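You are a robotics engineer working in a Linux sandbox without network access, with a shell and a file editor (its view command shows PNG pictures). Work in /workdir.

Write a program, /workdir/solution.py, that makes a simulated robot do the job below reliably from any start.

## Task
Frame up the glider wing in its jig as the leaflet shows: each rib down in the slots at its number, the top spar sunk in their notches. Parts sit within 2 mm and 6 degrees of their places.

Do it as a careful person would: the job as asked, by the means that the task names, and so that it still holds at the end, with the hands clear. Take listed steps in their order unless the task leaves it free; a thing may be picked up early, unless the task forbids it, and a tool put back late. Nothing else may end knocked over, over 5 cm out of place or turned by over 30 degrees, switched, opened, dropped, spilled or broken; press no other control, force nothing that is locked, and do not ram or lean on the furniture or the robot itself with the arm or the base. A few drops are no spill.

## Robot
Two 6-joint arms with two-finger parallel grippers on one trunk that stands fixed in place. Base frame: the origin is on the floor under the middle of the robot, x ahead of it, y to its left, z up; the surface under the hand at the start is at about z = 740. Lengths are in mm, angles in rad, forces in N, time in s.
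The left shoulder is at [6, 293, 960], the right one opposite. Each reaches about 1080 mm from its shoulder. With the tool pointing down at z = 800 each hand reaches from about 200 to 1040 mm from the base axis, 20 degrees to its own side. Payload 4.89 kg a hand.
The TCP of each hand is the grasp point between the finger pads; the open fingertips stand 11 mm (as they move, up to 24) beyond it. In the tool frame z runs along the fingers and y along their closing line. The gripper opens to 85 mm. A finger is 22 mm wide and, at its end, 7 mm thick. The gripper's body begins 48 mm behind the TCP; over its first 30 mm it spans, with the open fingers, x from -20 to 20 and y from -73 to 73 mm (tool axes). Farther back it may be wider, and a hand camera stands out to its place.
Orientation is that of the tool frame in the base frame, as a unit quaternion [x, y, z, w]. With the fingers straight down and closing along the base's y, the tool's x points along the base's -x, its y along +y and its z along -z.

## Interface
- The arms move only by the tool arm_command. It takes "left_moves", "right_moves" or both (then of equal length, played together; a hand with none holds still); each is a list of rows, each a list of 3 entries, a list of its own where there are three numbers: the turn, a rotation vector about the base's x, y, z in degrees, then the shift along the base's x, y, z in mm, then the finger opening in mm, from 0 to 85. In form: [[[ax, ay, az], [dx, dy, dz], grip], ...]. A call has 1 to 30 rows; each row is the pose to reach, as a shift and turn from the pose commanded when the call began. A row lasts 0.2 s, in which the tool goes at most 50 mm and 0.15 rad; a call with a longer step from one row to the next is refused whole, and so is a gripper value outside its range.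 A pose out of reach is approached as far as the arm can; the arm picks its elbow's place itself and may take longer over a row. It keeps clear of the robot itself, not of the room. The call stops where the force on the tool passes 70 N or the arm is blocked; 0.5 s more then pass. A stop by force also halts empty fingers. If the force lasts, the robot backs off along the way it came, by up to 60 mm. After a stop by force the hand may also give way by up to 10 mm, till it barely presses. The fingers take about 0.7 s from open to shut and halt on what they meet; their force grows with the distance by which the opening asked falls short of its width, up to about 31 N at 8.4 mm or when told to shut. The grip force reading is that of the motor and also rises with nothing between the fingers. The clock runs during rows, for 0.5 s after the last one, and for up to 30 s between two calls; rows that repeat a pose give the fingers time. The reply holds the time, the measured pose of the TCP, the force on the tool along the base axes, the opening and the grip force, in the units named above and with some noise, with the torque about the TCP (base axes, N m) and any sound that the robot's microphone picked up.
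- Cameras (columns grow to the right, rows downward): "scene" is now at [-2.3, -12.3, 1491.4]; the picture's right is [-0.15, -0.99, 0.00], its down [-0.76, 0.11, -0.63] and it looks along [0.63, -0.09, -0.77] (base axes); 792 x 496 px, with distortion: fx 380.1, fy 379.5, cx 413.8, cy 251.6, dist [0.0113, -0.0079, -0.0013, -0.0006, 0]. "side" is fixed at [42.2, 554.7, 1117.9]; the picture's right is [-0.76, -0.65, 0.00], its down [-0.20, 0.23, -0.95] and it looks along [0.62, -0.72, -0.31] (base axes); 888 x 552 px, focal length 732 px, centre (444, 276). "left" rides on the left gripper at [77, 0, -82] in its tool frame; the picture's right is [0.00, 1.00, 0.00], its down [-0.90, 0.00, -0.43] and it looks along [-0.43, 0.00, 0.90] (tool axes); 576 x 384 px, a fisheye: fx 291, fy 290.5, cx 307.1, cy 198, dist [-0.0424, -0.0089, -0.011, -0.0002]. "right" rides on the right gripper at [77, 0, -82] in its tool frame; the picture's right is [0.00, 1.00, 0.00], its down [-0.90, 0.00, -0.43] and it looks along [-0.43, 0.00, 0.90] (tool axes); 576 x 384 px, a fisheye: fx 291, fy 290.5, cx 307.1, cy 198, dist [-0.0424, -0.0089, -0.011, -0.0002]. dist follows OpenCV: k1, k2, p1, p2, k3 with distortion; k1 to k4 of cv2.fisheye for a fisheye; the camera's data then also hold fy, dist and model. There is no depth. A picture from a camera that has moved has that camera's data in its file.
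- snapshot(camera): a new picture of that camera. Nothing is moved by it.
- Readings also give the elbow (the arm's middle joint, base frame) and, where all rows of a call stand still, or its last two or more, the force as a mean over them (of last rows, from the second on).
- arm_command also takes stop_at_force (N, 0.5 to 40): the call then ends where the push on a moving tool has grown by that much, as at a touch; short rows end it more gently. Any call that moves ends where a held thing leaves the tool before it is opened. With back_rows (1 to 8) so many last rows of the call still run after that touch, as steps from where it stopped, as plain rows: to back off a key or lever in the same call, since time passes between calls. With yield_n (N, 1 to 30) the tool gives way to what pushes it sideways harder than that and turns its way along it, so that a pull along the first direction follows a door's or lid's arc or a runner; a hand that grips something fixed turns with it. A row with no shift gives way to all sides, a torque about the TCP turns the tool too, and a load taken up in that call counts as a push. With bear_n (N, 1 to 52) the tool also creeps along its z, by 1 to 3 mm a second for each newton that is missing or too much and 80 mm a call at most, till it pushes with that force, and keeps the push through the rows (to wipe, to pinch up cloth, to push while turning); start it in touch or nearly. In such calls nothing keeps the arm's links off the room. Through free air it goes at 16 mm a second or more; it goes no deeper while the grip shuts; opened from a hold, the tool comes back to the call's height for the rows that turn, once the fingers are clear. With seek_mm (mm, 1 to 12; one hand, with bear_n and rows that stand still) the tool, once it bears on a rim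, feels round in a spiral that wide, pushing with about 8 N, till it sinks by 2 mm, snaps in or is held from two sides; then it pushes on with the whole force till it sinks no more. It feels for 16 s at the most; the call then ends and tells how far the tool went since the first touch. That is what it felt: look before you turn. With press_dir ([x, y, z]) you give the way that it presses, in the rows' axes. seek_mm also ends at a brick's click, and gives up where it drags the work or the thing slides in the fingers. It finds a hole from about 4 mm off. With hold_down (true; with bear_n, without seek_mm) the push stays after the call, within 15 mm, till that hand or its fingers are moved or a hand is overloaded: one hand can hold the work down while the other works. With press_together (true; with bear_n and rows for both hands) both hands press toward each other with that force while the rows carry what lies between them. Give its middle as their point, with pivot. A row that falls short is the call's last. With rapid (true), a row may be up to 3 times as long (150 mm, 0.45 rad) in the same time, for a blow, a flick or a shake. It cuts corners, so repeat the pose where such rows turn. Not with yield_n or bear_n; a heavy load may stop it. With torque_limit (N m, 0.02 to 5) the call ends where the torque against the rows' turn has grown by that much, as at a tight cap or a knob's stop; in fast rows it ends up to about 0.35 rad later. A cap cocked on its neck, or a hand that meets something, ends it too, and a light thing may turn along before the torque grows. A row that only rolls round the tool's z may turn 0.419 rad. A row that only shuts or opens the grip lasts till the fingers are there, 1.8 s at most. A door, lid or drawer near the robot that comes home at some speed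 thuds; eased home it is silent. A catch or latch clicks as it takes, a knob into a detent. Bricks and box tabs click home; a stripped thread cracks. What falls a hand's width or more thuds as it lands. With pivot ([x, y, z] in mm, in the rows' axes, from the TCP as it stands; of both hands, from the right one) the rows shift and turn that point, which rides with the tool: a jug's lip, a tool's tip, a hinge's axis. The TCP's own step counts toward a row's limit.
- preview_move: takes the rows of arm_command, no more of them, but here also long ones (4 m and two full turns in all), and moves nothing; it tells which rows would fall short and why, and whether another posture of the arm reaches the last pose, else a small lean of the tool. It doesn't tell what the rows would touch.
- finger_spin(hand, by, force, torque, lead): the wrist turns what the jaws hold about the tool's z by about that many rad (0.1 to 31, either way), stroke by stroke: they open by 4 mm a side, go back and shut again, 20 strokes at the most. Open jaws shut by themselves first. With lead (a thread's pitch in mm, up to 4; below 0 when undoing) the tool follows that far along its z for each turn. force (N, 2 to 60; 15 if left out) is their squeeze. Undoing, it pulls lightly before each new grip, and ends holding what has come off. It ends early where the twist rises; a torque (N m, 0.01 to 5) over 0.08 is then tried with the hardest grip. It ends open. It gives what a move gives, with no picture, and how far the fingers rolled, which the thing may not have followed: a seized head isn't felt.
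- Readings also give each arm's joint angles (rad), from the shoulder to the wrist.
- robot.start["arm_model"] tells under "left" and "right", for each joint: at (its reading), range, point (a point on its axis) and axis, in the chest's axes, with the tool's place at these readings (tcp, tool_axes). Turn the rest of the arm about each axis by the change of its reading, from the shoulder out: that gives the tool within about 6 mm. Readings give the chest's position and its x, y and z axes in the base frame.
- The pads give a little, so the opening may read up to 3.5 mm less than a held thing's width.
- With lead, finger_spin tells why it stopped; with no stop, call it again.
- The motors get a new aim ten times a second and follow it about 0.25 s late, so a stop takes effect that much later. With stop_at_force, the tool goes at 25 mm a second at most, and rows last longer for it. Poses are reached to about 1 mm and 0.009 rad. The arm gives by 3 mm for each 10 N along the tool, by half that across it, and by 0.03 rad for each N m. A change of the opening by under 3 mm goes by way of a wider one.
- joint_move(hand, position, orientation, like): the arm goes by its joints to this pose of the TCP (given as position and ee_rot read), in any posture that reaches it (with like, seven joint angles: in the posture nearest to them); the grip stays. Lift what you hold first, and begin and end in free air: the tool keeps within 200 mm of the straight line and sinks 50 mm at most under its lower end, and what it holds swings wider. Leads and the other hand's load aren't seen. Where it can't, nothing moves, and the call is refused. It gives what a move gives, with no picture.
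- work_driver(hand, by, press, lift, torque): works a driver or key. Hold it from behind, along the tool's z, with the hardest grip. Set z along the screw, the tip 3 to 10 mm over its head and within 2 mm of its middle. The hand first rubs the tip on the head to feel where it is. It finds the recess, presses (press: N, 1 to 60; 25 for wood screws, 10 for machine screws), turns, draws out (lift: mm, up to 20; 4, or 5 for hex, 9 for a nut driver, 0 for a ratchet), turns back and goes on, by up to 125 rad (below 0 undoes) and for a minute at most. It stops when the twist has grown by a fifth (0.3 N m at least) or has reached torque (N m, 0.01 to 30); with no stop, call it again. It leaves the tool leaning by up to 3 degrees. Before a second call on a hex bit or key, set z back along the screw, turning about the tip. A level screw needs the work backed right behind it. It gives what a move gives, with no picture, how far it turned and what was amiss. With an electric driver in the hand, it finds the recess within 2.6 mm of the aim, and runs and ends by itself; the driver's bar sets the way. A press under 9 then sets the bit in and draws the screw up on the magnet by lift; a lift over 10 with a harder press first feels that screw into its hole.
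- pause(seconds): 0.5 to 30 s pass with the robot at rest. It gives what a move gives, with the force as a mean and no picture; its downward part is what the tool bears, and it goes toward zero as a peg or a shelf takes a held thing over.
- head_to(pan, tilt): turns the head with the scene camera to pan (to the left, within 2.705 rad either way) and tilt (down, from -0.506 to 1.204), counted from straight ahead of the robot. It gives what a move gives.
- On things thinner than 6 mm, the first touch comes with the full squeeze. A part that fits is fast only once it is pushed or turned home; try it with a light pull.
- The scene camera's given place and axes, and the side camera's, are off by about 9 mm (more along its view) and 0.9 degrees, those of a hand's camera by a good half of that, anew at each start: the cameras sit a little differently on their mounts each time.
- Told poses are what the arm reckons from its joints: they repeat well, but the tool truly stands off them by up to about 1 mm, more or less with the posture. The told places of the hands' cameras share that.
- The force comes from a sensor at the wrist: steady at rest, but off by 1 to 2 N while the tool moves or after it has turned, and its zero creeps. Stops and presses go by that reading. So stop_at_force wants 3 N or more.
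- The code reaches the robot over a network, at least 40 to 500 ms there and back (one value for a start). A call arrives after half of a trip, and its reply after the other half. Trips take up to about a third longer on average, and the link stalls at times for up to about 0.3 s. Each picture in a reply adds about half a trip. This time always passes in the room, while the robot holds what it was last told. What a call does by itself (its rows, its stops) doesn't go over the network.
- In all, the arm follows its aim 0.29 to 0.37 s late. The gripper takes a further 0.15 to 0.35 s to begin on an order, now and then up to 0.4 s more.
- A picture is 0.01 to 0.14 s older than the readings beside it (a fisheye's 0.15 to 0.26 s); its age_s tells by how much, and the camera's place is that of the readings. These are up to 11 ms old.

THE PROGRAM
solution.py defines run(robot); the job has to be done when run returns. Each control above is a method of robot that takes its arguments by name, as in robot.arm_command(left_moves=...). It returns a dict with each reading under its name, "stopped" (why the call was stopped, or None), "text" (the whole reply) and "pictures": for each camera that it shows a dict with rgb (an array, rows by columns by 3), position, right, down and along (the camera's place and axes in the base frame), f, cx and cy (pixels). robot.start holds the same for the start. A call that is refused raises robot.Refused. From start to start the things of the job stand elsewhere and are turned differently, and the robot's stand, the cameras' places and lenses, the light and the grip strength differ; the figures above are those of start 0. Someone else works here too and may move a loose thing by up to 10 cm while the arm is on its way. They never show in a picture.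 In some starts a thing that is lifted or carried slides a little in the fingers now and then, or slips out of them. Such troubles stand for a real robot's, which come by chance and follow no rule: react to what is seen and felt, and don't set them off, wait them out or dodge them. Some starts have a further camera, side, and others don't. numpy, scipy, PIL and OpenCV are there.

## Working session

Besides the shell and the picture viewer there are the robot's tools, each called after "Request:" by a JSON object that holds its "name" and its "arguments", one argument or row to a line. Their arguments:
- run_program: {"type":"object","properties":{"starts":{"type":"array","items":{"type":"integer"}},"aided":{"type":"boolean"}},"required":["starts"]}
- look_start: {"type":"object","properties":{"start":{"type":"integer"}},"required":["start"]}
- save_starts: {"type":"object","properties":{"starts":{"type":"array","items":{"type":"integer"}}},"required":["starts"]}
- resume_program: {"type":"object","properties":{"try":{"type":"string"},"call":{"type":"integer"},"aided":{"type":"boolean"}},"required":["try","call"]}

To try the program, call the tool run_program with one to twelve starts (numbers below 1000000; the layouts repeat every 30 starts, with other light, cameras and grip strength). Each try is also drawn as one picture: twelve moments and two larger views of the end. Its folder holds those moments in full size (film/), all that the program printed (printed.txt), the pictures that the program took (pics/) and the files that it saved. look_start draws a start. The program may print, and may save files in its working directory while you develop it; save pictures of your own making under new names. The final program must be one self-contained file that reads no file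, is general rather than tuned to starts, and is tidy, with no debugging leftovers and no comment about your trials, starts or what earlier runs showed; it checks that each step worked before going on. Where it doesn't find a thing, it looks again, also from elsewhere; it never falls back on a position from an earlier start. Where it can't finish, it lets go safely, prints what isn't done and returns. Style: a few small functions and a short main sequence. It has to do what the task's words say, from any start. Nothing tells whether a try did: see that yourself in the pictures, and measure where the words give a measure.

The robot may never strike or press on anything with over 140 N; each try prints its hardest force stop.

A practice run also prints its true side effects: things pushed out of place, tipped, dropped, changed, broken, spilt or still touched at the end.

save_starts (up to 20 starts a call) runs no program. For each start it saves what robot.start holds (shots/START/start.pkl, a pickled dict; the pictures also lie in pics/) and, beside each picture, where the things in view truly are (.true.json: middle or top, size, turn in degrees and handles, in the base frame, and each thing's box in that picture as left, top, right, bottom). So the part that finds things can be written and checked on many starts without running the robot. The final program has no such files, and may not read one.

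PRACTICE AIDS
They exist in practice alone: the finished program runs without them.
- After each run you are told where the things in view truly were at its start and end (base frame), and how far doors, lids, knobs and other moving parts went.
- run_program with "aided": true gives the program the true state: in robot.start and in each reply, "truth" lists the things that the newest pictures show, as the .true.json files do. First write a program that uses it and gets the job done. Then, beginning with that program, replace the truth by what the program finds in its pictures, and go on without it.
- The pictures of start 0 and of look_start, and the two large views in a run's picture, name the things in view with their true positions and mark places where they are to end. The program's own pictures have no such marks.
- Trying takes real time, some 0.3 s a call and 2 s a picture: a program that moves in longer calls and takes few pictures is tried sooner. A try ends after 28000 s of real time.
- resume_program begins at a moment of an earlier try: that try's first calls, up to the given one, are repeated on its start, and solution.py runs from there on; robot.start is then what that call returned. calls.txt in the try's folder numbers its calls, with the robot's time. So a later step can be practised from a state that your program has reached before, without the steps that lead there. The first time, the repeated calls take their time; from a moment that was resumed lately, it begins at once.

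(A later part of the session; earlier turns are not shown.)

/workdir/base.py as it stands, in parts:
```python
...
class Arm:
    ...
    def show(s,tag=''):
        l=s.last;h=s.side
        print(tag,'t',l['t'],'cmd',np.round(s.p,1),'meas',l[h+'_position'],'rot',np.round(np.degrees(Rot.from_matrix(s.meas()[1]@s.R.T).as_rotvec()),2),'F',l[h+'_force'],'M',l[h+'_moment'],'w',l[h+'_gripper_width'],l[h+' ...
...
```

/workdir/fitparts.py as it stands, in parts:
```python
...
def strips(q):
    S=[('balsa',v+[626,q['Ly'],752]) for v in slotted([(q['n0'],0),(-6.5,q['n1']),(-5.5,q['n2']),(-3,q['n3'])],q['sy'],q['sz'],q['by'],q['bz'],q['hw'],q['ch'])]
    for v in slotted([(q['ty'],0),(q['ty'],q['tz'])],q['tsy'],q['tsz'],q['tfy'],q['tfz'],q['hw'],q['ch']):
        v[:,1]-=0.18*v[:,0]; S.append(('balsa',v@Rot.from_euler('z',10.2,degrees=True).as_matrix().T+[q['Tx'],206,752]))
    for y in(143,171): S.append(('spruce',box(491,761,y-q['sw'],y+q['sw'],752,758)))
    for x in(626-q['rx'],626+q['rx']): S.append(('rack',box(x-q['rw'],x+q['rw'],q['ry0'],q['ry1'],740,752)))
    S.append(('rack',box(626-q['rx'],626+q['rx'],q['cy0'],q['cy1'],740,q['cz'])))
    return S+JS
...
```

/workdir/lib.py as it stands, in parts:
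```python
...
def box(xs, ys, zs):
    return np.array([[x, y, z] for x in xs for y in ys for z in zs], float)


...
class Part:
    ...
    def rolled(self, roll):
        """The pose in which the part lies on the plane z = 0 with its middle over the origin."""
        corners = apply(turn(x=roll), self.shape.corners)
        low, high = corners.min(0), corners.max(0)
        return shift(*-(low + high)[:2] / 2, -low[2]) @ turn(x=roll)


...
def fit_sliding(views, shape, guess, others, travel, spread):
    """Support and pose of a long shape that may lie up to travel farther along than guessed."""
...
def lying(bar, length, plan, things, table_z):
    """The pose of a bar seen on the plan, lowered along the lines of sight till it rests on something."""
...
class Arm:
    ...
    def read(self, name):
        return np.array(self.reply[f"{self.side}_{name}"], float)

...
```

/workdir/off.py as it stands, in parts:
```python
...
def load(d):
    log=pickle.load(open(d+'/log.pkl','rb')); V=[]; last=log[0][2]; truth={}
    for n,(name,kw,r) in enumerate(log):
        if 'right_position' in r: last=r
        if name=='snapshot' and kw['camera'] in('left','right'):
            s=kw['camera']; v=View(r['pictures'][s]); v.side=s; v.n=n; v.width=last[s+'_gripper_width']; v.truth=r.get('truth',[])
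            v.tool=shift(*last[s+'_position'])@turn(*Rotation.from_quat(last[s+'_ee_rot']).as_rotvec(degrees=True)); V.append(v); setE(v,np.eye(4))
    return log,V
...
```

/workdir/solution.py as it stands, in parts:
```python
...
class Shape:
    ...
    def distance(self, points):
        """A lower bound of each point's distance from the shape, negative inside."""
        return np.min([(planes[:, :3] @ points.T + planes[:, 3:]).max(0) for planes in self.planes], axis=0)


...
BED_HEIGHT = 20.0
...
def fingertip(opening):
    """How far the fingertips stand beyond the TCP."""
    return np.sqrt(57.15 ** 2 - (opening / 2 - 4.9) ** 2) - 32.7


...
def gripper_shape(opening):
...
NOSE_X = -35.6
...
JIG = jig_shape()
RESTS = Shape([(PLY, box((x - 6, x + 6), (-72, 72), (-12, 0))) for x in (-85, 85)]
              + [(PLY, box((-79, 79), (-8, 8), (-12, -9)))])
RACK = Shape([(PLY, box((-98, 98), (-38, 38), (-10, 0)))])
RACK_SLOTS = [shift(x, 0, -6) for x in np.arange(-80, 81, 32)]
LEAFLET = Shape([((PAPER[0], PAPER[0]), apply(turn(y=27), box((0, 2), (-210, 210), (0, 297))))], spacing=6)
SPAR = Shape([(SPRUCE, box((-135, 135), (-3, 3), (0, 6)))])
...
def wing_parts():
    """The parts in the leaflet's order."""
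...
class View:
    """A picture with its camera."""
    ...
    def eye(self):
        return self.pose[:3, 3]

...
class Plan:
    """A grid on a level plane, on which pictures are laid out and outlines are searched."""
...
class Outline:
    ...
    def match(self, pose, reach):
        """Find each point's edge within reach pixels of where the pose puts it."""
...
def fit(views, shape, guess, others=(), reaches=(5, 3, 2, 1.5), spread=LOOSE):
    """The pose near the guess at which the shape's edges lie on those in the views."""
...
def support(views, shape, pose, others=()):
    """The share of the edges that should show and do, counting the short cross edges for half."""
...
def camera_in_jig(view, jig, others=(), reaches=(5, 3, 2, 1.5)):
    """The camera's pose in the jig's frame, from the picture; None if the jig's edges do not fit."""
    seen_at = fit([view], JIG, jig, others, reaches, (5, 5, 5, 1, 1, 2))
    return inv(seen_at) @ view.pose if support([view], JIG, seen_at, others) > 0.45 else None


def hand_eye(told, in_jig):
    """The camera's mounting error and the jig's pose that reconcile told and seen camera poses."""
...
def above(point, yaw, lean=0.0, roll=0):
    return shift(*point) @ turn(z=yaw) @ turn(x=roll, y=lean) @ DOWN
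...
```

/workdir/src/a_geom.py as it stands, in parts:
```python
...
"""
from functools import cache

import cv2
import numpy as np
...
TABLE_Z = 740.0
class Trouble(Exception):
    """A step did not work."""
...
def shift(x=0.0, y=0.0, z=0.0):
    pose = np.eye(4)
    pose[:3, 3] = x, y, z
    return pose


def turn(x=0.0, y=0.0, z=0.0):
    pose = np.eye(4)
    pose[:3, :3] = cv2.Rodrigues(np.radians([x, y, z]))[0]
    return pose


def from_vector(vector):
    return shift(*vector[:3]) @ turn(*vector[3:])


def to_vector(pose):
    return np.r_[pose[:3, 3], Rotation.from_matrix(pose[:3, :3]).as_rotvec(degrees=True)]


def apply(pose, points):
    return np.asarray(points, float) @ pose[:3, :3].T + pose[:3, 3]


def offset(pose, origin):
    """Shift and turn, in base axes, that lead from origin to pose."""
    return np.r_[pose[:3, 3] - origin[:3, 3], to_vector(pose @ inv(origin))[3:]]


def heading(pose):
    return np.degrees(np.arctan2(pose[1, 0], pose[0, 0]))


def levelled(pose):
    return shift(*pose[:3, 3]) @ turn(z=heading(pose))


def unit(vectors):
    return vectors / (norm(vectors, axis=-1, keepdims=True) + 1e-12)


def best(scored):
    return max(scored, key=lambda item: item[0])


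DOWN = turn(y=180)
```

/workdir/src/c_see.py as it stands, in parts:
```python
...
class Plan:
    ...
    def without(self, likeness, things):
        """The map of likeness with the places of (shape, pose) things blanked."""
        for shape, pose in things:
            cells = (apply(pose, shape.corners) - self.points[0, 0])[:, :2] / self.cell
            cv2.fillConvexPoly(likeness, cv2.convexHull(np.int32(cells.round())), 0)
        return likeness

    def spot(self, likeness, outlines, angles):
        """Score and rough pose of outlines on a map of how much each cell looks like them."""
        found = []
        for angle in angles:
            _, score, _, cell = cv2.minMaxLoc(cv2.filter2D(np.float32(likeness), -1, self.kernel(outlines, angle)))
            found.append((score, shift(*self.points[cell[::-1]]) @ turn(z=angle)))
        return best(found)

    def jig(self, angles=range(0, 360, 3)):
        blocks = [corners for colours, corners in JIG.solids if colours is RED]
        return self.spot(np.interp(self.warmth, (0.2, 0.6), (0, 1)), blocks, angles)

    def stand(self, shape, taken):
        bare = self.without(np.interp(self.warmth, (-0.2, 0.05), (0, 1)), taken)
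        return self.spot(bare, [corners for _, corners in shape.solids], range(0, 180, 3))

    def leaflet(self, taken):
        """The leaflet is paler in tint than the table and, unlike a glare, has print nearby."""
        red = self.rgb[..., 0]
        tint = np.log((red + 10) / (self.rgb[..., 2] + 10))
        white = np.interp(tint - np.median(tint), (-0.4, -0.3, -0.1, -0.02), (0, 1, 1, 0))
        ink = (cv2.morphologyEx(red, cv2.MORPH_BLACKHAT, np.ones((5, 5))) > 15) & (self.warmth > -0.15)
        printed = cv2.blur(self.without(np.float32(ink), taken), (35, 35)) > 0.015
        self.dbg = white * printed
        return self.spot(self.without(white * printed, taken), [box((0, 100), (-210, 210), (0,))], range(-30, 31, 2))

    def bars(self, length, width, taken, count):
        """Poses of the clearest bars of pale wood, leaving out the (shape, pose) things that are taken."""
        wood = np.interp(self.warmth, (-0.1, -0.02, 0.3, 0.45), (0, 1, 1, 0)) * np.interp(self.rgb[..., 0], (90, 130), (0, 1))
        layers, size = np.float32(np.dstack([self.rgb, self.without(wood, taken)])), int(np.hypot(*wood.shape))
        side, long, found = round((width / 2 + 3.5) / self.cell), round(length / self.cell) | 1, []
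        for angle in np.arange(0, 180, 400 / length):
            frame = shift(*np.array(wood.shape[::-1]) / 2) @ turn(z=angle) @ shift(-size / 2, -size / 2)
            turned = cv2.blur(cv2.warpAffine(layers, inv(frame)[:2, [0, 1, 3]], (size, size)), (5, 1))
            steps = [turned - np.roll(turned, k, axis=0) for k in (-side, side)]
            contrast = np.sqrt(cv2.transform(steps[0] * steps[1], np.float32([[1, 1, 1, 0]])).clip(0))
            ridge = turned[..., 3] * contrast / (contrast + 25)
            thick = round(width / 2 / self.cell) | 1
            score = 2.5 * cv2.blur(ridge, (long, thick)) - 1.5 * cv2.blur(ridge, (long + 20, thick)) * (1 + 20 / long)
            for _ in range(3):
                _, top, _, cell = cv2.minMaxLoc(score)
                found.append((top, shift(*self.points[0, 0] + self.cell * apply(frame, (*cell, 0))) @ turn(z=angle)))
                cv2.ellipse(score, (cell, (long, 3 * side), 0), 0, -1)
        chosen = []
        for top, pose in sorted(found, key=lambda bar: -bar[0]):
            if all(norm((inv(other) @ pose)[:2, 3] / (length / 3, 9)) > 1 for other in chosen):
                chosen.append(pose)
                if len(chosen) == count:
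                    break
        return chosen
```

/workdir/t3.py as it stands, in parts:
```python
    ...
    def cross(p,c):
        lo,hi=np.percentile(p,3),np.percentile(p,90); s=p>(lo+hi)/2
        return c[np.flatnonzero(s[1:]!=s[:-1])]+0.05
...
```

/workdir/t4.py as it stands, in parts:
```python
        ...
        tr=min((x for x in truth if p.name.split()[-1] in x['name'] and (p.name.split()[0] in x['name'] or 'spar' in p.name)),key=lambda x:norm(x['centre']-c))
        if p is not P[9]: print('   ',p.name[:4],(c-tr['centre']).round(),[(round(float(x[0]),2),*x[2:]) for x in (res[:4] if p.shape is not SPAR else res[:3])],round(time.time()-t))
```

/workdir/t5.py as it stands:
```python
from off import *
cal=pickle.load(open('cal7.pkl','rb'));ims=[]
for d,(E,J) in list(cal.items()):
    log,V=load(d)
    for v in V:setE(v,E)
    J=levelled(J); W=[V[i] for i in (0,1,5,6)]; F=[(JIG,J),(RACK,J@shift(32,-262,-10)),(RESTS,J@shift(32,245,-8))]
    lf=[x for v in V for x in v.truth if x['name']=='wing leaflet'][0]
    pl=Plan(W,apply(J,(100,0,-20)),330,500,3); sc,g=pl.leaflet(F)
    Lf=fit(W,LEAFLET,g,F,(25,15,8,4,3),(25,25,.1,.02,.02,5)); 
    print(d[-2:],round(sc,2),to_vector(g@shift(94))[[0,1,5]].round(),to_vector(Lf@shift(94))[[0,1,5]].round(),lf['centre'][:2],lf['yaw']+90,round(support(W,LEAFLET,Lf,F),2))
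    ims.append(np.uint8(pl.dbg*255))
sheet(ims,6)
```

```bash
cd /workdir && python3 - <<'E'
s=open('src/c_see.py').read()
a=s.index('    def leaflet('); b=s.index('    def bars(')
s=s[:a]+'''    def leaflet(self, taken):
        """The leaflet's foot, where the green of the mat or the yellow of the table gives way to grey."""
        tint = np.log((self.rgb[..., 0] + 10) / (self.rgb[..., 2] + 10))
        grey = np.exp(-((tint - np.percentile(tint, 70) + 0.19) / 0.1) ** 2) * (self.rgb[..., 0] < 238)
        self.dbg = grey
        return self.spot(self.without(grey, taken), [box((0, 30), (-210, 210), (0,))], range(-30, 31, 2))

'''+s[b:]
open('src/c_see.py','w').write(s)
E
OMP_NUM_THREADS=1 python3 t5.py
```

```text
30 0.48 [ 883. -117.   -6.] [ 884. -116.   -7.] [884.0, -116.0] -6.0 0.53
32 0.48 [910. -39.  -2.] [884. -39.   0.] [908.0, -37.0] -1.0 0.41
37 0.47 [ 878. -218.    0.] [ 879. -214.   -0.] [878.0, -214.0] 0.0 0.4
38 0.33 [ 837. -176.   -2.] [ 820. -168.    4.] [844.0, -173.0] -4.0 0.09
42 0.49 [ 969. -148.   -2.] [ 968. -147.   -1.] [968.0, -145.0] -1.0 0.4
43 0.49 [ 926. -129.   -8.] [ 926. -129.   -8.] [927.0, -129.0] -8.0 0.5
44 0.46 [894. -53.   0.] [883. -55.  -0.] [894.0, -54.0] 0.0 0.37
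51 0.4 [ 957. -154.   -2.] [ 959. -156.   -3.] [958.0, -156.0] -3.0 0.55
52 0.34 [903. -26.  -4.] [886. -22.  -0.] [899.0, -27.0] -5.0 0.36
56 0.46 [ 851. -132.   -2.] [ 851. -129.   -1.] [851.0, -128.0] -1.0 0.41
57 0.31 [ 885. -232.    0.] [ 886. -229.   -0.] [897.0, -131.0] -5.0 0.27
59 0.3 [918. -62.   0.] [885. -62.  -0.] [917.0, -65.0] -1.0 0.29
```

View /workdir/pics/a.png

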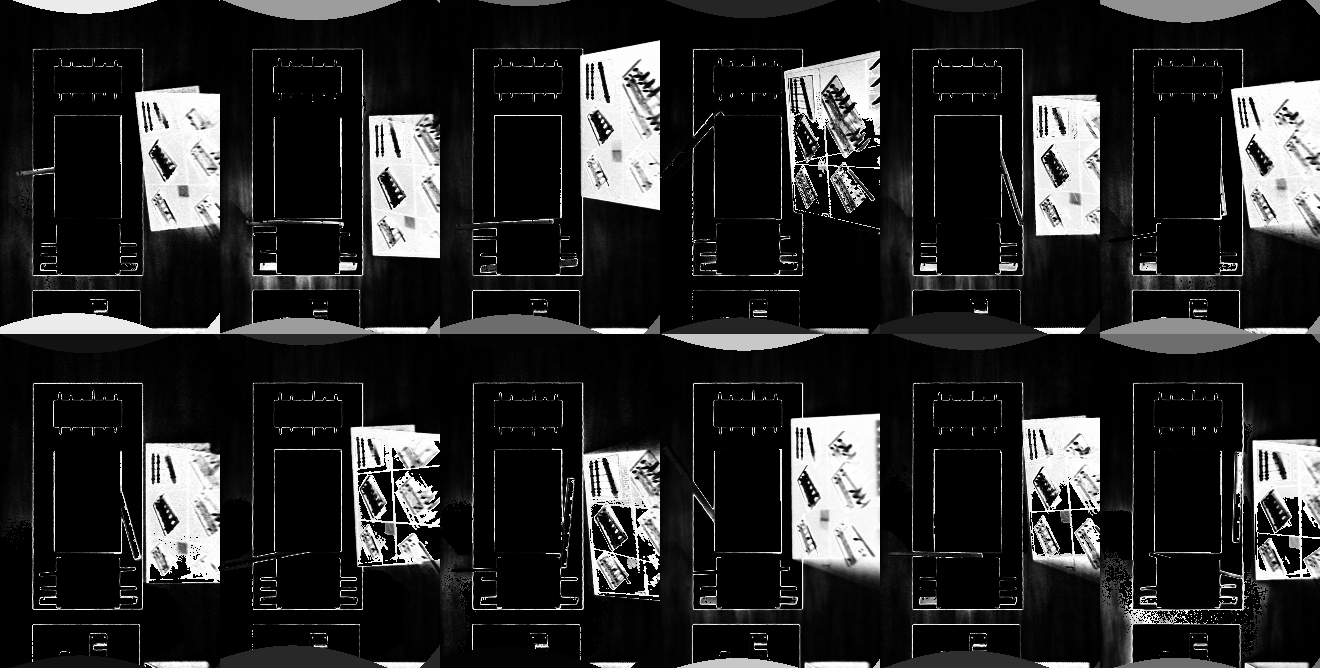

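```bash
cd /workdir && sed -i 's/ \* (self.rgb\[..., 0\] < 238)//; /self.dbg/d; s/range(-30, 31, 2))/range(-30, 31))/' src/c_see.py && sed -i '/pl.dbg/d; /^sheet/d; s/Lf=fit.*/Lf=g/' t5.py && sed -i 's/Lf=fit.*/Lf=g/; s/^    print(d\[-2:\].*/    print(d[-2:])/; s/if p is not P\[9\]: print/if p is P[0] or norm(c-tr["centre"])>7: print/' t4.py && export OMP_NUM_THREADS=1; python3 t5.py;  python3 t4.py 0 > o0 & python3 t4.py 1 > o1; wait; cat o0 o1
```

```text
30 0.48 [ 883. -117.   -6.] [ 883. -117.   -6.] [884.0, -116.0] -6.0 0.3
32 0.48 [910. -38.  -1.] [910. -38.  -1.] [908.0, -37.0] -1.0 0.23
37 0.47 [ 878. -218.    0.] [ 878. -218.    0.] [878.0, -214.0] 0.0 0.2
38 0.45 [ 842. -175.   -5.] [ 842. -175.   -5.] [844.0, -173.0] -4.0 0.14
42 0.51 [ 969. -147.   -1.] [ 969. -147.   -1.] [968.0, -145.0] -1.0 0.32
43 0.49 [ 926. -129.   -8.] [ 926. -129.   -8.] [927.0, -129.0] -8.0 0.49
44 0.49 [894. -53.   0.] [894. -53.   0.] [894.0, -54.0] 0.0 0.38
51 0.49 [ 960. -155.   -3.] [ 960. -155.   -3.] [958.0, -156.0] -3.0 0.33
52 0.45 [903. -27.  -5.] [903. -27.  -5.] [899.0, -27.0] -5.0 0.35
56 0.49 [ 851. -130.   -1.] [ 851. -130.   -1.] [851.0, -128.0] -1.0 0.34
57 0.44 [ 900. -130.   -5.] [ 900. -130.   -5.] [897.0, -131.0] -5.0 0.32
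59 0.51 [921. -67.  -1.] [921. -67.  -1.] [917.0, -65.0] -1.0 0.24
30
    lead [0. 0. 3.] [(0.72, 0, 0, 0), (0.6, 2, -90, 0), (0.54, 0, -90, 180), (0.49, 0, -90, 0)] 14
37
    lead [-1. -0.  1.] [(0.78, 0, 0, 0), (0.54, 0, 153, 180), (0.54, 1, -90, 180), (0.5, 0, -90, 180)] 13
42
    lead [-2. -0. -4.] [(0.53, 0, 153, 0), (0.5, 0, 0, 0), (0.5, 3, 0, 180), (0.42, 3, 0, 0)] 12
44
    lead [ 0. -1.  1.] [(0.54, 0, 0, 180), (0.5, 0, 77, 180), (0.44, 4, -90, 180), (0.44, 0, -90, 180)] 12
52
    lead [1. 1. 2.] [(0.69, 0, 0, 180), (0.57, 0, 77, 180), (0.56, 0, 77, 0), (0.51, 3, 153, 0)] 12
57
    lead [ 185. -142.    2.] [(0.7, 3, -90, 0), (0.68, 0, -90, 180), (0.47, 0, 0, 0), (0.45, 0, 77, 180)] 12
32
    lead [-2. -1.  3.] [(0.84, 0, 0, 180), (0.59, 0, 153, 0), (0.57, 0, -90, 0), (0.5, 0, -90, 180)] 12
38
    lead [-0.  1.  3.] [(0.62, 0, 0, 0), (0.54, 0, -90, 180), (0.5, 0, 77, 180), (0.49, 0, 77, 0)] 12
43
    lead [ 0. -1.  3.] [(0.77, 1, -90, 180), (0.41, 4, -90, 180), (0.4, 4, -90, 0), (0.38, 4, 77, 0)] 12
51
    lead [46. -9.  4.] [(0.42, 0, -90, 0), (0.4, 0, 77, 180), (0.39, 0, 153, 180), (0.37, 0, 77, 0)] 11
56
    lead [-1. -0.  3.] [(0.74, 0, 0, 0), (0.5, 0, 77, 180), (0.5, 0, -90, 180), (0.44, 0, 153, 180)] 12
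59
    lead [ 1. -0.  3.] [(0.58, 0, 0, 180), (0.5, 0, 77, 0), (0.49, 3, 0, 180), (0.46, 3, 77, 180)] 13
```

```bash
cd /workdir && python3 - <<'E'
import pickle
log=pickle.load(open('runs/008_start4/log.pkl','rb'))
print(log[0][2]['arm_model']['right']); print(log[5][2].keys()); print(log[6][2].keys())
log=pickle.load(open('runs/006_start4/views.pkl','rb')); print(type(log))
E
grep -i -m5 "stop" runs/006_start4/printed.txt; grep -rh -i "preview" runs/00[3-6]*/printed.txt | head -3; head -c 600 runs/003_start4/printed.txt
```

```text
{'at': [-0.32009, -0.12689, 0.0, 1.91672, 1.78984, 1.5708, -0.32027], 'range': [[-2.96706, 2.96706], [-1.65806, 1.95477], [0.0, 0.0], [0.03491, 2.86234], [-1.15192, 4.76475], [-2.96706, 2.96706], [-3.05433, 3.05433]], 'point': [[60.0, -420.0, 0.0], [103.4, -289.0, 0.0], [103.4, -289.0, 0.0], [11.1, -396.4, 421.6], [374.3, -516.8, 336.4], [414.3, -396.3, 336.4], [509.2, -427.7, 236.4]], 'axis': [[0.0, 0.0, 1.0], [0.3146, 0.9492, 0.0], [0.0, 0.0, 0.0], [0.3146, 0.9492, 0.0], [-0.3146, -0.9492, 0.0], [-0.9492, 0.3146, 0.0], [0.0, 0.0, -1.0]], 'slides': [False, False, False, False, False, False, False], 'tcp': [509.2, -427.7, 94.4], 'tool_axes': [[-1.0, -0.0002, 0.0], [-0.0002, 1.0, 0.0], [0.0, 0.0, -1.0]]}
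dict_keys(['stopped', 'text', 'taken', 'truth', 'pictures'])
dict_keys(['stopped', 'text', 't', 'left_position', 'left_ee_rot', 'left_force', 'left_moment', 'left_gripper_width', 'left_gripper_force', 'left_joint angles', 'left_elbow', 'right_position', 'right_ee_rot', 'right_force', 'right_moment', 'right_gripper_width', 'right_gripper_force', 'right_joint angles', 'right_elbow', "right joints allow a turn about the tool's z of", 'chest position', 'chest axes', 'head pan, tilt', 'truth', 'pictures'])
<class 'list'>
STOP stopped in row 6 (right hand): the force on the tool changed by as much as was asked; the commanded pose now lies on the row's line, as far along as the tool got
STOP stopped in row 2 (right hand): the force on the tool passed its limit at 70 N (the readings are from after the stop); the commanded pose is now the measured one
STOP stopped in row 3 (right hand): the force on the tool passed its limit at 70 N (the readings are from after the stop); the commanded pose is now the measured one
STOP stopped in row 4 (right hand): the force on the tool changed by as much as was asked; the commanded pose now lies on the row's line, as far along as the tool got
STOP stopped in row 4 (right hand): the force on the tool changed by as much as was asked; the commanded pose now lies on the row's line, as far along as the tool gothead: cannot open 'runs/003_start4/printed.txt' for reading: No such file or directory
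```

```bash
cd /workdir && cat > src/d_arm.py <<'E'
# ---------------------------------------------------------------- arms

def yaw_and_lean(tool):
    """Split the tool's attitude into a turn about the vertical and a lean away from it."""
    axis = np.cross([0, 0, -1], tool[:3, 2])
    lean = unit(axis) * np.degrees(np.arctan2(norm(axis), -tool[2, 2]))
    return (heading(turn(*-lean) @ tool @ DOWN) + 165) % 360 - 165, lean


def path(origin, goal, step=45):
    """Tool poses on the way to the goal; the wrist never turns through its end stop."""
    (yaw0, lean0), (yaw1, lean1) = yaw_and_lean(origin), yaw_and_lean(goal)
    start, end = np.r_[origin[:3, 3], lean0, yaw0], np.r_[goal[:3, 3], lean1, yaw1]
    way = end - start
    count = int(max(norm(way[:3]) / step, (norm(way[3:6]) + abs(way[6])) / 8)) + 1
    return [from_vector(v[:6]) @ turn(z=v[6]) @ DOWN for v in np.linspace(start, end, count + 1)[1:]] + [goal]


def camera_at(frame, lean):
    """The tool pose with its camera at the frame's origin; a lean of 25 makes it look down the frame's z."""
    return frame @ turn(y=lean) @ DOWN @ shift(-77, 0, 82)


class Arm:
    def __init__(self, robot, side):
        self.robot, self.side, self.reply = robot, side, robot.start
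        self.base = np.add(robot.start["chest position"], robot.start["arm_model"][side]["point"][0])
        self.opening = 85.0
        self.mount = inv(self.pose) @ View(robot.start["pictures"][side]).told
        self.mount_error = np.eye(4)
        self.load, self.in_hand = None, None

    def read(self, name):
        return np.array(self.reply[f"{self.side}_{name}"], float)

    @property
    def pose(self):
        attitude = Rotation.from_quat(self.read("ee_rot")).as_rotvec(degrees=True)
        return shift(*self.read("position")) @ turn(*attitude)

    @property
    def width(self):
        return float(self.read("gripper_width"))

    def reaches(self, tool):
        wrist = apply(tool, (0, 0, -240))
        return norm(wrist - self.base) < 895 and -120 < yaw_and_lean(tool)[0] < (150 if self.side == "right" else 100)

    def bulk(self, tool):
        """Points on the gripper and on its load, with the tool at this pose."""
        points = gripper_shape(round(max(self.width, self.opening))).points
        if self.load:
            points = np.r_[points, apply(self.in_hand, self.load.shape.points)]
        return apply(tool, points)

    def follow(self, poses, **options):
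        """Go through the poses; tell whether nothing stopped the arm."""
        origin = self.pose
        for first in range(0, len(poses), 30):
            steps = [offset(pose, origin) for pose in poses[first:first + 30]]
            rows = [[step[3:].tolist(), step[:3].tolist(), float(self.opening)] for step in steps]
            self.reply = self.robot.arm_command(**{f"{self.side}_moves": rows}, **options)
            if self.reply["stopped"]:
                return False
            origin = poses[first + len(rows) - 1]
        return True

    def move(self, goal, step=45, **options):
        return self.follow(path(self.pose, goal, step), **options)

    def feel(self, goal, force=6):
        """Move slowly till the goal or a touch; tell how far short the tool stopped."""
        self.move(goal, 5, stop_at_force=force)
        return norm(offset(self.pose, goal)[:3])

    def grip(self, opening):
        self.opening = opening
        self.follow([self.pose] * 3)

    def look(self):
        view = View(self.robot.snapshot(camera=self.side)["pictures"][self.side])
        view.hand = gripper_shape(round(self.width)), None
        return self.calibrated(view)

    def calibrated(self, view):
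        view.pose = view.told @ self.mount_error
        view.hand = view.hand[0], inv(self.mount @ self.mount_error)
        return view


E
cat > src/e_bench.py <<'E'
# ---------------------------------------------------------------- the bench

class Bench:
    """The two arms and what is known of the things on the table."""

    def __init__(self, robot):
        self.robot = robot
        self.left, self.right = Arm(robot, "left"), Arm(robot, "right")
        self.parts = wing_parts()
        self.jig, self.rack = None, None
        self.fixtures, self.leaflets = [], []

    @property
    def table(self):
        return self.jig @ shift(z=-BED_HEIGHT)

    def things(self, but=None):
        lying_about = [part for part in self.parts if part not in (but, self.left.load, self.right.load)]
        return self.fixtures + self.leaflets + [(part.shape, part.pose) for part in lying_about if part.pose is not None]

    def clear(self, arm, tool):
        return not self.fixtures or distance(self.things(), arm.bulk(tool)).min() > 14

    def travel(self, arm, goal):
        """Go up, across and down to the goal, high enough for the hand and its load to clear everything."""
        for height in range(130, 400, 40):
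            start, end = (shift(z=max(0, self.table[2, 3] + height - p[2, 3])) @ p for p in (arm.pose, goal))
            if all(self.clear(arm, pose) for pose in path(start, end)):
                break
        arrived = arm.follow(path(arm.pose, start) + path(start, end) + path(end, goal, 30))
        self.check_load(arm)
        if not arrived:
            raise Trouble(f"the {arm.side} arm was stopped on its way")

    def check_load(self, arm):
        if arm.load and arm.width < 1.2:
            part, arm.load = arm.load, None
            part.pose = None
            raise Trouble("it slipped out of the fingers")

    def look_from(self, tool):
        self.right.opening = 85
        while not self.clear(self.right, tool):
            tool = shift(x=-10, z=15) @ tool
        self.travel(self.right, tool)
        return self.right.look()

    def park(self, arm):
        side = np.sign(arm.base[1])
        goal = shift(*arm.base + (270, -20 * side, 60)) @ turn(z=-45 * side) @ turn(y=-25) @ DOWN
        if norm(offset(arm.pose, goal)) > 20:
            self.travel(arm, goal)


# ---------------------------------------------------------------- finding things

def glimpse_jig(robot):
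    """The jig's rough pose, from the head camera."""
    for pan in (None, 0.0, -0.5, 0.5):
        if pan is not None:
            robot.head_to(pan=pan, tilt=0.9)
        view = View(robot.snapshot(camera="scene")["pictures"]["scene"])
        score, pose = Plan([view], (650, 0, TABLE_Z + BED_HEIGHT), 450, 750, 3).jig()
        if score > 0.1:
            yield pose


def recognise_jig(view, rough):
    """The camera's pose in the frame of the jig, which is only roughly known."""
    pose = Plan([view], rough[:3, 3], 220, 220, 1.5).jig(heading(rough) + np.arange(-6, 7, 2))[1]
    return camera_in_jig(view, pose, reaches=(8, 6, 4, 3, 2, 1.5))


def find_jig(bench):
    """Find the jig, and with it how the right hand's camera sits on its mount."""
    bench.jig = shift(z=TABLE_Z + BED_HEIGHT)
    bench.park(bench.left)
    for rough in glimpse_jig(bench.robot):
        told, seen = [], []
        for yaw, roll, height in ((0, 0, 190), (90, 0, 120), (0, 30, 120), (0, -30, 120), (-90, 0, 120)):
            view = bench.look_from(shift(*rough[:3, 3] + (0, 0, height)) @ turn(z=yaw) @ turn(x=roll) @ DOWN)
            in_jig = recognise_jig(view, rough)
            if in_jig is not None:
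                told, seen, rough = [*told, view.told], [*seen, in_jig], levelled(view.told @ inv(in_jig))
            elif not told:
                break
        if len(told) >= 4:
            bench.right.mount_error, jig = hand_eye(told, seen)
            bench.jig = levelled(jig)
            bench.fixtures = [(JIG, bench.jig)]
            note('jig', to_vector(jig), to_vector(bench.right.mount_error))
            return
    raise Trouble("the jig is not to be seen")


def sweep(bench, x=0, height=320):
    """Pictures of the whole work area from above."""
    spots = [apply(bench.table, (x, y, height)) for y in np.linspace(-310, 310, 6)]
    spots.sort(key=lambda spot: spot[1], reverse=bench.right.pose[1, 3] > bench.jig[1, 3] + 50)
    return [bench.look_from(camera_at(shift(*spot) @ turn(z=-90), 25)) for spot in spots]


def find_fixtures(bench, views):
    """Find the leaflet, the rack of ribs and the rests under the strips."""
    bench.fixtures = bench.fixtures[:1]
    plan = Plan(views, apply(bench.table, (0, 0, 11)), 330, 480, 2)
    for shape in (RACK, RESTS):
        score, pose = plan.stand(shape, bench.fixtures)
        if score > 0.25:
            pose = fit(views, shape, pose, bench.fixtures, (10, 8, 5, 3, 2), (8, 8, 1, 0.02, 0.02, 3))
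            bench.fixtures.append((shape, pose))
    score, pose = Plan(views, apply(bench.table, (100, 0, 0)), 330, 500, 3).leaflet(bench.fixtures)
    bench.leaflets = [(LEAFLET, pose)] if score > 0.25 else []
    note('fixtures', score, *[to_vector(inv(bench.jig) @ p)[[0, 1, 2, 5]] for _, p in bench.things()[1:4]])


def identify(bench, part, views, frame, spread):
    """Support and pose of the part in the best of the ways in which it can lie along a level frame."""
    ways = [turn(z=end) @ part.rolled(roll) for roll in part.rolls for end in (0, 180)[:1 if part.shape is SPAR else 2]]
    return best(fit_sliding(views, part.shape, frame @ way, bench.things(part), part.length / 5, spread) for way in ways)


def in_rack(bench, part, views):
    """Support and pose of a rib in each slot of the rack, either way round."""
    others = bench.things(part)
    for rack in [pose for shape, pose in bench.fixtures if shape is RACK]:
        for guess in (rack @ slot @ turn(z=end) @ part.rolled(0) for slot in RACK_SLOTS for end in (90, -90)):
            pose = fit(views, part.shape, guess, others, (4, 2), (3, 0.5, 0.2, 0.3, 0.1, 0.3))
            yield support(views, part.shape, pose, others), pose


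def on_table(bench, part, views):
    """Support and pose of the part on each bar of wood that the views show."""
    plan = Plan(views, apply(bench.table, (0, 0, 10 if part.is_rib else 16)), 360, 480, 1.5)
    taken = bench.things(part)[len(bench.fixtures):]
    for bar in plan.bars(part.length, 15 if part.is_rib else part.width, taken, 4):
        frame = lying(bar, part.length, plan, bench.things(part), bench.table[2, 3])
        nearest = sorted(views, key=lambda view: norm(view.eye - frame[:3, 3]))[:3]
        yield identify(bench, part, nearest, frame, (5, 5, 1, 0.1, 0.7, 2))


def survey(bench):
    """Find where everything lies."""
    views = sweep(bench)
    find_fixtures(bench, views)
    leading, bottom, trailing, *ribs, top = bench.parts
    for part in (bottom, top, trailing, leading):
        score, pose = best(on_table(bench, part, views))
        part.pose = pose if score > 0.4 else None
        note(part.name, score, pose=pose, part=part)
    for rack in [pose for shape, pose in bench.fixtures if shape is RACK]:
        views = close_looks(bench, rack @ turn(z=90))
        for part in ribs:
            score, pose = best(in_rack(bench, part, views))
            part.pose = pose if score > 0.4 else None
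            note(part.name, score, pose=pose, part=part)


def close_looks(bench, frame):
    """Two pictures of what lies along the frame's x, one from either side."""
    yaw = (heading(frame) + 70) % 180 - 70
    frame = shift(*frame[:3, 3]) @ turn(z=yaw)
    return [bench.look_from(camera_at(frame @ turn(x=roll) @ shift(-45, 0, 215), 12)) for roll in (-24, 24)]


def confirm(bench, part, guess):
    """Look closely where the part is thought to lie; tell its support and pose."""
    frame = guess @ inv(part.rolled(roll_of(guess)))
    views = close_looks(bench, frame)
    found = [fit_sliding(views, part.shape, guess, bench.things(part), 10, (5, 5, 3, 0.3, 2, 2)),
             identify(bench, part, views, frame, (5, 5, 3, 0.1, 2, 2))]
    note('confirm', part.name, found[0][0], found[1][0], pose=best(found)[1], part=part, views=views)
    return best(found)


def guesses(bench, part):
    """Where to look for a part: where it was, then wherever fresh pictures of the table suggest."""
    if part.pose is not None:
        yield part.pose
    for x, height in ((0, 320), (-90, 280)):
        part.pose = None
        views = sweep(bench, x, height)
        find_fixtures(bench, views)
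        found = [*on_table(bench, part, views), *(in_rack(bench, part, views) if part.is_rib else [])]
        for score, pose in sorted(found, key=lambda match: -match[0])[:3]:
            if score > 0.3:
                yield pose


def locate(bench, part):
    bench.park(bench.left)
    for guess in guesses(bench, part):
        score, pose = confirm(bench, part, guess)
        if score > 0.5:
            part.pose = pose
            return
    raise Trouble("it is not to be seen")


E
cat > src/f_work.py <<'E'
# ---------------------------------------------------------------- picking up

def fits_between(bench, part, tool, width, opening):
    """Whether the open fingers have room around the part."""
    points = apply(shift(z=1.5) @ tool, gripper_shape(opening).points)
    return points[:, 2].min() > bench.table[2, 3] + 1.5 and distance(bench.things(part), points).min() > 1.5


def plan_grip(bench, arm, part, to_fit):
    """The best grip as (tool pose in the part's frame, width, opening); if to_fit, one that also suits its place."""
    roll = roll_of(part.pose) if abs(roll_of(part.pose)) > 20 else 0
    if roll and to_fit:
        return None
    frame = inv(part.rolled(roll))
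    width = np.ptp(apply(inv(frame), part.shape.corners)[:, 1])
    depths = [part.tip_z] if part.is_rib and not roll else [part.tip_z, 0.5, 3][:3 if part.middle[2] > 7 else 2]
    choices = product(np.arange(-120, 121, 10), depths, (12, 7, 4), (0,) if to_fit else (0, -12, 12, -24, 24), (0, 180))
    for along, depth, slack, lean, end in sorted(choices, key=lambda c: abs(c[0]) / 8 + c[1] - c[2] + abs(c[3])):
        grip = frame @ shift(along, 0, depth) @ turn(x=lean) @ turn(z=end) @ shift(z=fingertip(width)) @ DOWN
        tools = [part.pose @ grip, bench.jig @ part.home @ grip][:1 + to_fit]
        opening = round(width + slack)
        if abs(along) <= (0.25 if to_fit else 0.45) * part.length and all(arm.reaches(tool) for tool in tools):
            if all(fits_between(bench, part, tool, width, opening) for tool in tools):
                note('grip', along, depth, slack, lean, end)
                return grip, width, opening
    return None


def pick(bench, arm, part, grip, width, opening):
    """Check from close above that the part is still there, grip it and lift it."""
    arm.opening = opening
    bench.travel(arm, part.pose @ grip @ shift(z=-45))
    views, others = [arm.look()], bench.things(part)
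    part.pose = fit(views, part.shape, part.pose, others, spread=(0.1, 1, 0.02, 0.02, 0.02, 0.3))
    note('pick', support(views, part.shape, part.pose, others), pose=part.pose, part=part, views=views)
    if support(views, part.shape, part.pose, others) < 0.25:
        raise Trouble("it has been moved")
    tool = part.pose @ grip
    arm.move(tool @ shift(z=-22), 15)
    if arm.feel(tool) < 3:
        arm.grip(0)
        note('width', arm.width, offset(arm.pose, tool))
        if abs(arm.width - width) < 0.3 * width + 0.5:
            arm.load, arm.in_hand = part, inv(grip)
    if not arm.load:
        arm.grip(opening)
    arm.move(shift(z=35) @ arm.pose, 10)
    if not arm.load:
        raise Trouble("the fingers did not get hold of it")


def let_go(arm):
    part, arm.load = arm.load, None
    part.pose = arm.pose @ arm.in_hand
    arm.grip(arm.width + 9)
    arm.move(arm.pose @ shift(z=-35), 12)


def take(bench, part):
    """Get the part into the right hand, held so that it can go into its place."""
    plan = plan_grip(bench, bench.right, part, to_fit=True)
    if not plan:
        raise Trouble("there is no room to grip it")
    pick(bench, bench.right, part, *plan)


# ---------------------------------------------------------------- fitting

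def observe(bench, part):
    """Bring the left hand's camera to where it sees the part's place from the side."""
    spot = apply(bench.jig @ part.home, part.middle)
    frame = shift(*spot) @ turn(z=-72 if part.is_rib else -30)
    bench.left.opening = 85
    bench.travel(bench.left, camera_at(frame @ shift(-260, 0, 170), -30))
    if np.allclose(bench.left.mount_error, np.eye(4)):
        view = bench.left.look()
        in_jig = recognise_jig(view, bench.jig)
        if in_jig is None:
            raise Trouble("the left camera does not make out the jig")
        bench.left.mount_error = inv(view.told) @ bench.jig @ in_jig


def look_at_jig(bench, part):
    """Pictures from both hands, placed by the jig that they show, and the things around the part."""
    hand = bench.right
    views = [hand.look(), bench.left.look()]
    others = [*bench.things(part), (gripper_shape(round(hand.width)), hand.pose)]
    for view in views:
        in_jig = camera_in_jig(view, bench.jig, [*others, (part.shape, part.pose)])
        if in_jig is not None:
            view.pose = bench.jig @ in_jig
        else:
            note('no jig')
    return views, others


def watch(bench, part):
    """Measure where the held part is."""
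    hand = bench.right
    bench.check_load(hand)
    part.pose = hand.pose @ hand.in_hand
    views, others = look_at_jig(bench, part)
    tool = views[0].pose @ views[0].hand[1]
    score, part.pose = fit_sliding(views, part.shape, tool @ hand.in_hand, others, 16, (3, 0.4, 2, 0.02, 2, 0.15))
    note('watch', score, 'home', to_vector(inv(bench.jig @ part.home) @ part.pose), 'slid', to_vector(inv(tool @ hand.in_hand) @ part.pose), views=views, part=part, shown=part.pose)
    hand.in_hand = inv(tool) @ part.pose


def target(bench, part):
    """The part's place, allowing for where the parts that guide it have come to lie."""
    home = bench.jig @ part.home
    leading, spar, trailing = (other.pose @ inv(bench.jig @ other.home) for other in bench.parts[:3])
    if part is bench.parts[-1]:
        return levelled(spar @ home)
    if part.is_rib:
        nose, notch, tail = ((inv(home) @ moved @ home)[:3, 3] for moved in (leading, spar, trailing))
        slant = (tail[1] - nose[1]) / part.length
        return home @ shift(notch[0], nose[1] - NOSE_X * slant) @ turn(z=np.degrees(slant))
    return home


def misfit(part, place):
    """The farthest that an end of the part is from that of its place: along, across and up."""
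    ends = part.middle + np.outer((-0.5, 0.5), (part.length, 0, 0))
    return np.abs(apply(inv(place) @ part.pose, ends) - ends).max(0)


def line_up(bench, part, place):
    """Move the held part to a place in the air, by sight."""
    hand = bench.right
    for _ in range(4):
        hand.feel(place @ inv(part.pose) @ hand.pose)
        watch(bench, part)
        if (misfit(part, place) < (0.5, 0.5, 1.2)).all():
            return


def insert(bench, part):
    """Carry the held part over its place, lower it into its guides and let go."""
    hand, place = bench.right, target(bench, part)
    note('target', to_vector(inv(bench.jig @ part.home) @ place))
    bench.travel(hand, place @ shift(z=part.entry + 22) @ inv(hand.in_hand))
    observe(bench, part)
    watch(bench, part)
    way = [(0.9, 0, part.entry + 2.5), (0.9, 0, 10), (0, 0, 9)] if part.is_rib else [(0, 0, part.entry + 2.5)]
    for _ in range(4):
        line_up(bench, part, place @ shift(*way[0]))
        poses, holding = [hand.pose], inv(part.pose) @ hand.pose
        for point in [*way[1:], (0, 0, -0.5)]:
            poses += path(poses[-1], place @ shift(*point) @ holding, 2)
        hand.follow(poses[1:], stop_at_force=5)
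        note('force', hand.read('force'))
        watch(bench, part)
        if misfit(part, place)[2] < 2:
            break
        hand.move(shift(z=way[0][2] - (inv(place) @ part.pose)[2, 3]) @ hand.pose, 5)
    let_go(hand)


def seated(bench, part):
    """Look whether the part sits in its place."""
    home = bench.jig @ part.home
    views, others = look_at_jig(bench, part)
    part.pose = fit(views, part.shape, home, others, spread=(1, 1, 1, 0.1, 0.5, 0.3))
    score = support(views, part.shape, part.pose, others)
    note('seated', score, to_vector(inv(home) @ part.pose), misfit(part, home), views=views, part=part, pose=part.pose)
    return score > 0.4 and misfit(part, home).max() < 1.5


def install(bench, part):
    for _ in range(3):
        try:
            locate(bench, part)
            take(bench, part)
            insert(bench, part)
            if seated(bench, part):
                return
        except Trouble as trouble:
            print(f"{part.name}: {trouble}")
    raise Trouble(f"the {part.name} could not be fitted")


def run(robot):
    bench = Bench(robot)
    try:
        find_jig(bench)
        survey(bench)
        for part in bench.parts:
            install(bench, part)
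    except Trouble as trouble:
        print(f"Not done: {trouble}.")
    bench.park(bench.left)
    bench.park(bench.right)
E
cat > src/z_dev.py <<'E'


# ---- development recorder
import pickle as _pk, time as _tm, traceback as _tb
_run = run
NOTES = []
class _Rec:
    def __init__(s, robot):
        s._r = robot; s.start = robot.start; s.Refused = robot.Refused; s.log = [('start', {}, robot.start)]
    def __getattr__(s, name):
        def call(**kw):
            r = getattr(s._r, name)(**kw); s.log.append((name, kw, r))
            extra = [l for l in r['text'].split('\n') if l and l != 'taken' and not l.startswith(('t:', 'left_', 'right_', 'left joints', 'right joints', 'chest', 'head'))]
            if extra and name != 'preview_move': _out(f'  [{len(s.log)-1}] ' + ' | '.join(extra).replace('the force on the tool changed by as much as was asked; the commanded pose now lies on the row\'s line, as far along as the tool got','touch')[:230])
            return r
        return call
def _out(s):
    _F.write(s + '\n'); _F.flush()
_print = print
def print(*a):
    _out('>> ' + ' '.join(map(str, a))); _print(*a)
def _fmt(x):
    if isinstance(x, np.ndarray): return '[' + ' '.join(f'{v:.1f}' for v in x.ravel()) + ']'
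    return f'{x:.2f}' if isinstance(x, (float, np.floating)) else str(x)
def note(*a, pose=None, part=None, views=(), shown=None):
    s = ' '.join(map(_fmt, a))
    if pose is not None:
        c = apply(pose, part.middle); s += f' @{_fmt(c)} h{heading(pose):.0f} r{roll_of(pose):.0f}'
        key = 'rib' if part.is_rib else 'spar' if 'spar' in part.name else part.name
        T = [t for t in REC.log[-1][2].get('truth', []) if key in t['name'] and (not part.is_rib or abs(max(t['size']) - part.length) < 4 or t['size'][2] < 18)]
        if T:
            t = min(T, key=lambda t: norm(t['centre'] - c)); s += f" err{_fmt(c - t['centre'])} y{t['yaw']:.0f} t{t['tilt']}"
    _out(f'{len(REC.log)-1} ' + s)
    if len(views): NOTES.append((len(REC.log)-1, a[0], part.name, pose if shown is None else shown, [(v.told, v.pose, v.hand[1]) for v in views], [(p.name, p.pose) for p in BENCH.parts], [p for _, p in BENCH.fixtures + BENCH.leaflets]))
_Bench = Bench
def Bench(robot):
    global BENCH
    BENCH = _Bench(robot); return BENCH
def run(robot):
    global REC, _F
    _F = open('notes.txt', 'w')
    REC = _Rec(robot); t = _tm.process_time()
    try: _run(REC)
    except Exception: print(_tb.format_exc())
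    _pk.dump(REC.log, open('log.pkl', 'wb')); _pk.dump(NOTES, open('notes.pkl', 'wb'))
    print('cpu', round(_tm.process_time() - t), 'calls', len(REC.log), 'pics', sum(l[0] == 'snapshot' for l in REC.log))
E
python3 - <<'E'
s=open('/workdir/src/a_geom.py').read()
s=s.replace("from functools import cache\n","from functools import cache\nfrom itertools import product\n")
s=s.replace('''def levelled(''','''def roll_of(pose):
    return np.degrees(np.arctan2(pose[2, 1], pose[2, 2]))


def levelled(''')
open('/workdir/src/a_geom.py','w').write(s)
E
cat > build.sh <<'E'
cat src/[a-y]_*.py $1 src/z_dev.py > solution.py; python3 -c "import solution"
E
sh build.sh; df -h . | tail -1
```

```text
/dev/vda        252G  2.0G   80G   3% /
```

Request:
{"name": "run_program", "arguments": {
  "starts": [4],
  "aided": true
}}

```text
start 4: the program ran to its end; ended at 545 s after 285 calls; force stops 0; side effects: none; picture: runs/009_start4/film.png
truly, at the start (base frame, mm): leading edge strip middle [626.0, 109.0, 759.0], turned 0.0 degrees; spruce spar middle [626.0, 143.0, 755.0], turned 0.0 degrees; spruce spar middle [626.0, 171.0, 755.0], turned 0.0 degrees; trailing edge strip middle [626.0, 206.0, 756.0], turned 10.0 degrees; wing rib middle [642.0, -352.0, 755.0], turned 0.0 degrees; wing rib middle [546.0, -352.0, 755.0], turned 0.0 degrees; wing rib middle [706.0, -352.0, 755.0], turned 0.0 degrees; wing rib middle [578.0, -352.0, 755.0], turned 0.0 degrees; wing rib middle [674.0, -352.0, 755.0], turned 0.0 degrees; wing rib middle [610.0, -352.0, 755.0], turned 0.0 degrees; green receiver card middle [656.0, 324.0, 766.0], turned -90.0 degrees; red receiver card middle [656.0, 358.0, 766.0], turned -90.0 degrees; blue receiver card middle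 [656.0, 392.0, 766.0], turned -90.0 degrees; timer battery middle [556.0, 395.0, 752.0], turned -86.0 degrees; yellow receiver card middle [656.0, 426.0, 766.0], turned -90.0 degrees; timer antenna middle [501.0, 485.0, 776.0], turned 90.0 degrees
truly, at the end (base frame, mm): leading edge strip middle [557.0, -90.0, 767.0], turned -90.0 degrees; spruce spar middle [626.0, 143.0, 755.0], turned 0.0 degrees; spruce spar middle [594.0, -90.0, 763.0], turned -90.0 degrees; trailing edge strip middle [669.0, -90.0, 764.0], turned -90.0 degrees; wing rib middle [642.0, -352.0, 755.0], turned 0.0 degrees; wing rib middle [546.0, -352.0, 755.0], turned 0.0 degrees; wing rib middle [706.0, -352.0, 755.0], turned 0.0 degrees; wing rib middle [578.0, -352.0, 755.0], turned 0.0 degrees; wing rib middle [674.0, -352.0, 755.0], turned 0.0 degrees; wing rib middle [610.0, -352.0, 755.0], turned 0.0 degrees; timer antenna middle [501.0, 485.0, 776.0], turned 90.0 degrees; timer battery middle [556.0, 395.0, 752.0], turned -86.0 degrees; thumb nut middle [501.0, 575.0, 746.0], turned 90.0 degrees; blue receiver card middle [656.0, 392.0, 766.0], turned -90.0 degrees; yellow receiver card middle [656.0, 426.0, 766.0], turned -90.0 degrees; red receiver card middle [656.0, 358.0, 766.0], turned -90.0 degrees
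rib 1: it is not to be seen
rib 1: it is not to be seen
rib 1: it is not to be seen
Not done: the rib 1 could not be fitted.
cpu 93 calls 286 pics 134
```

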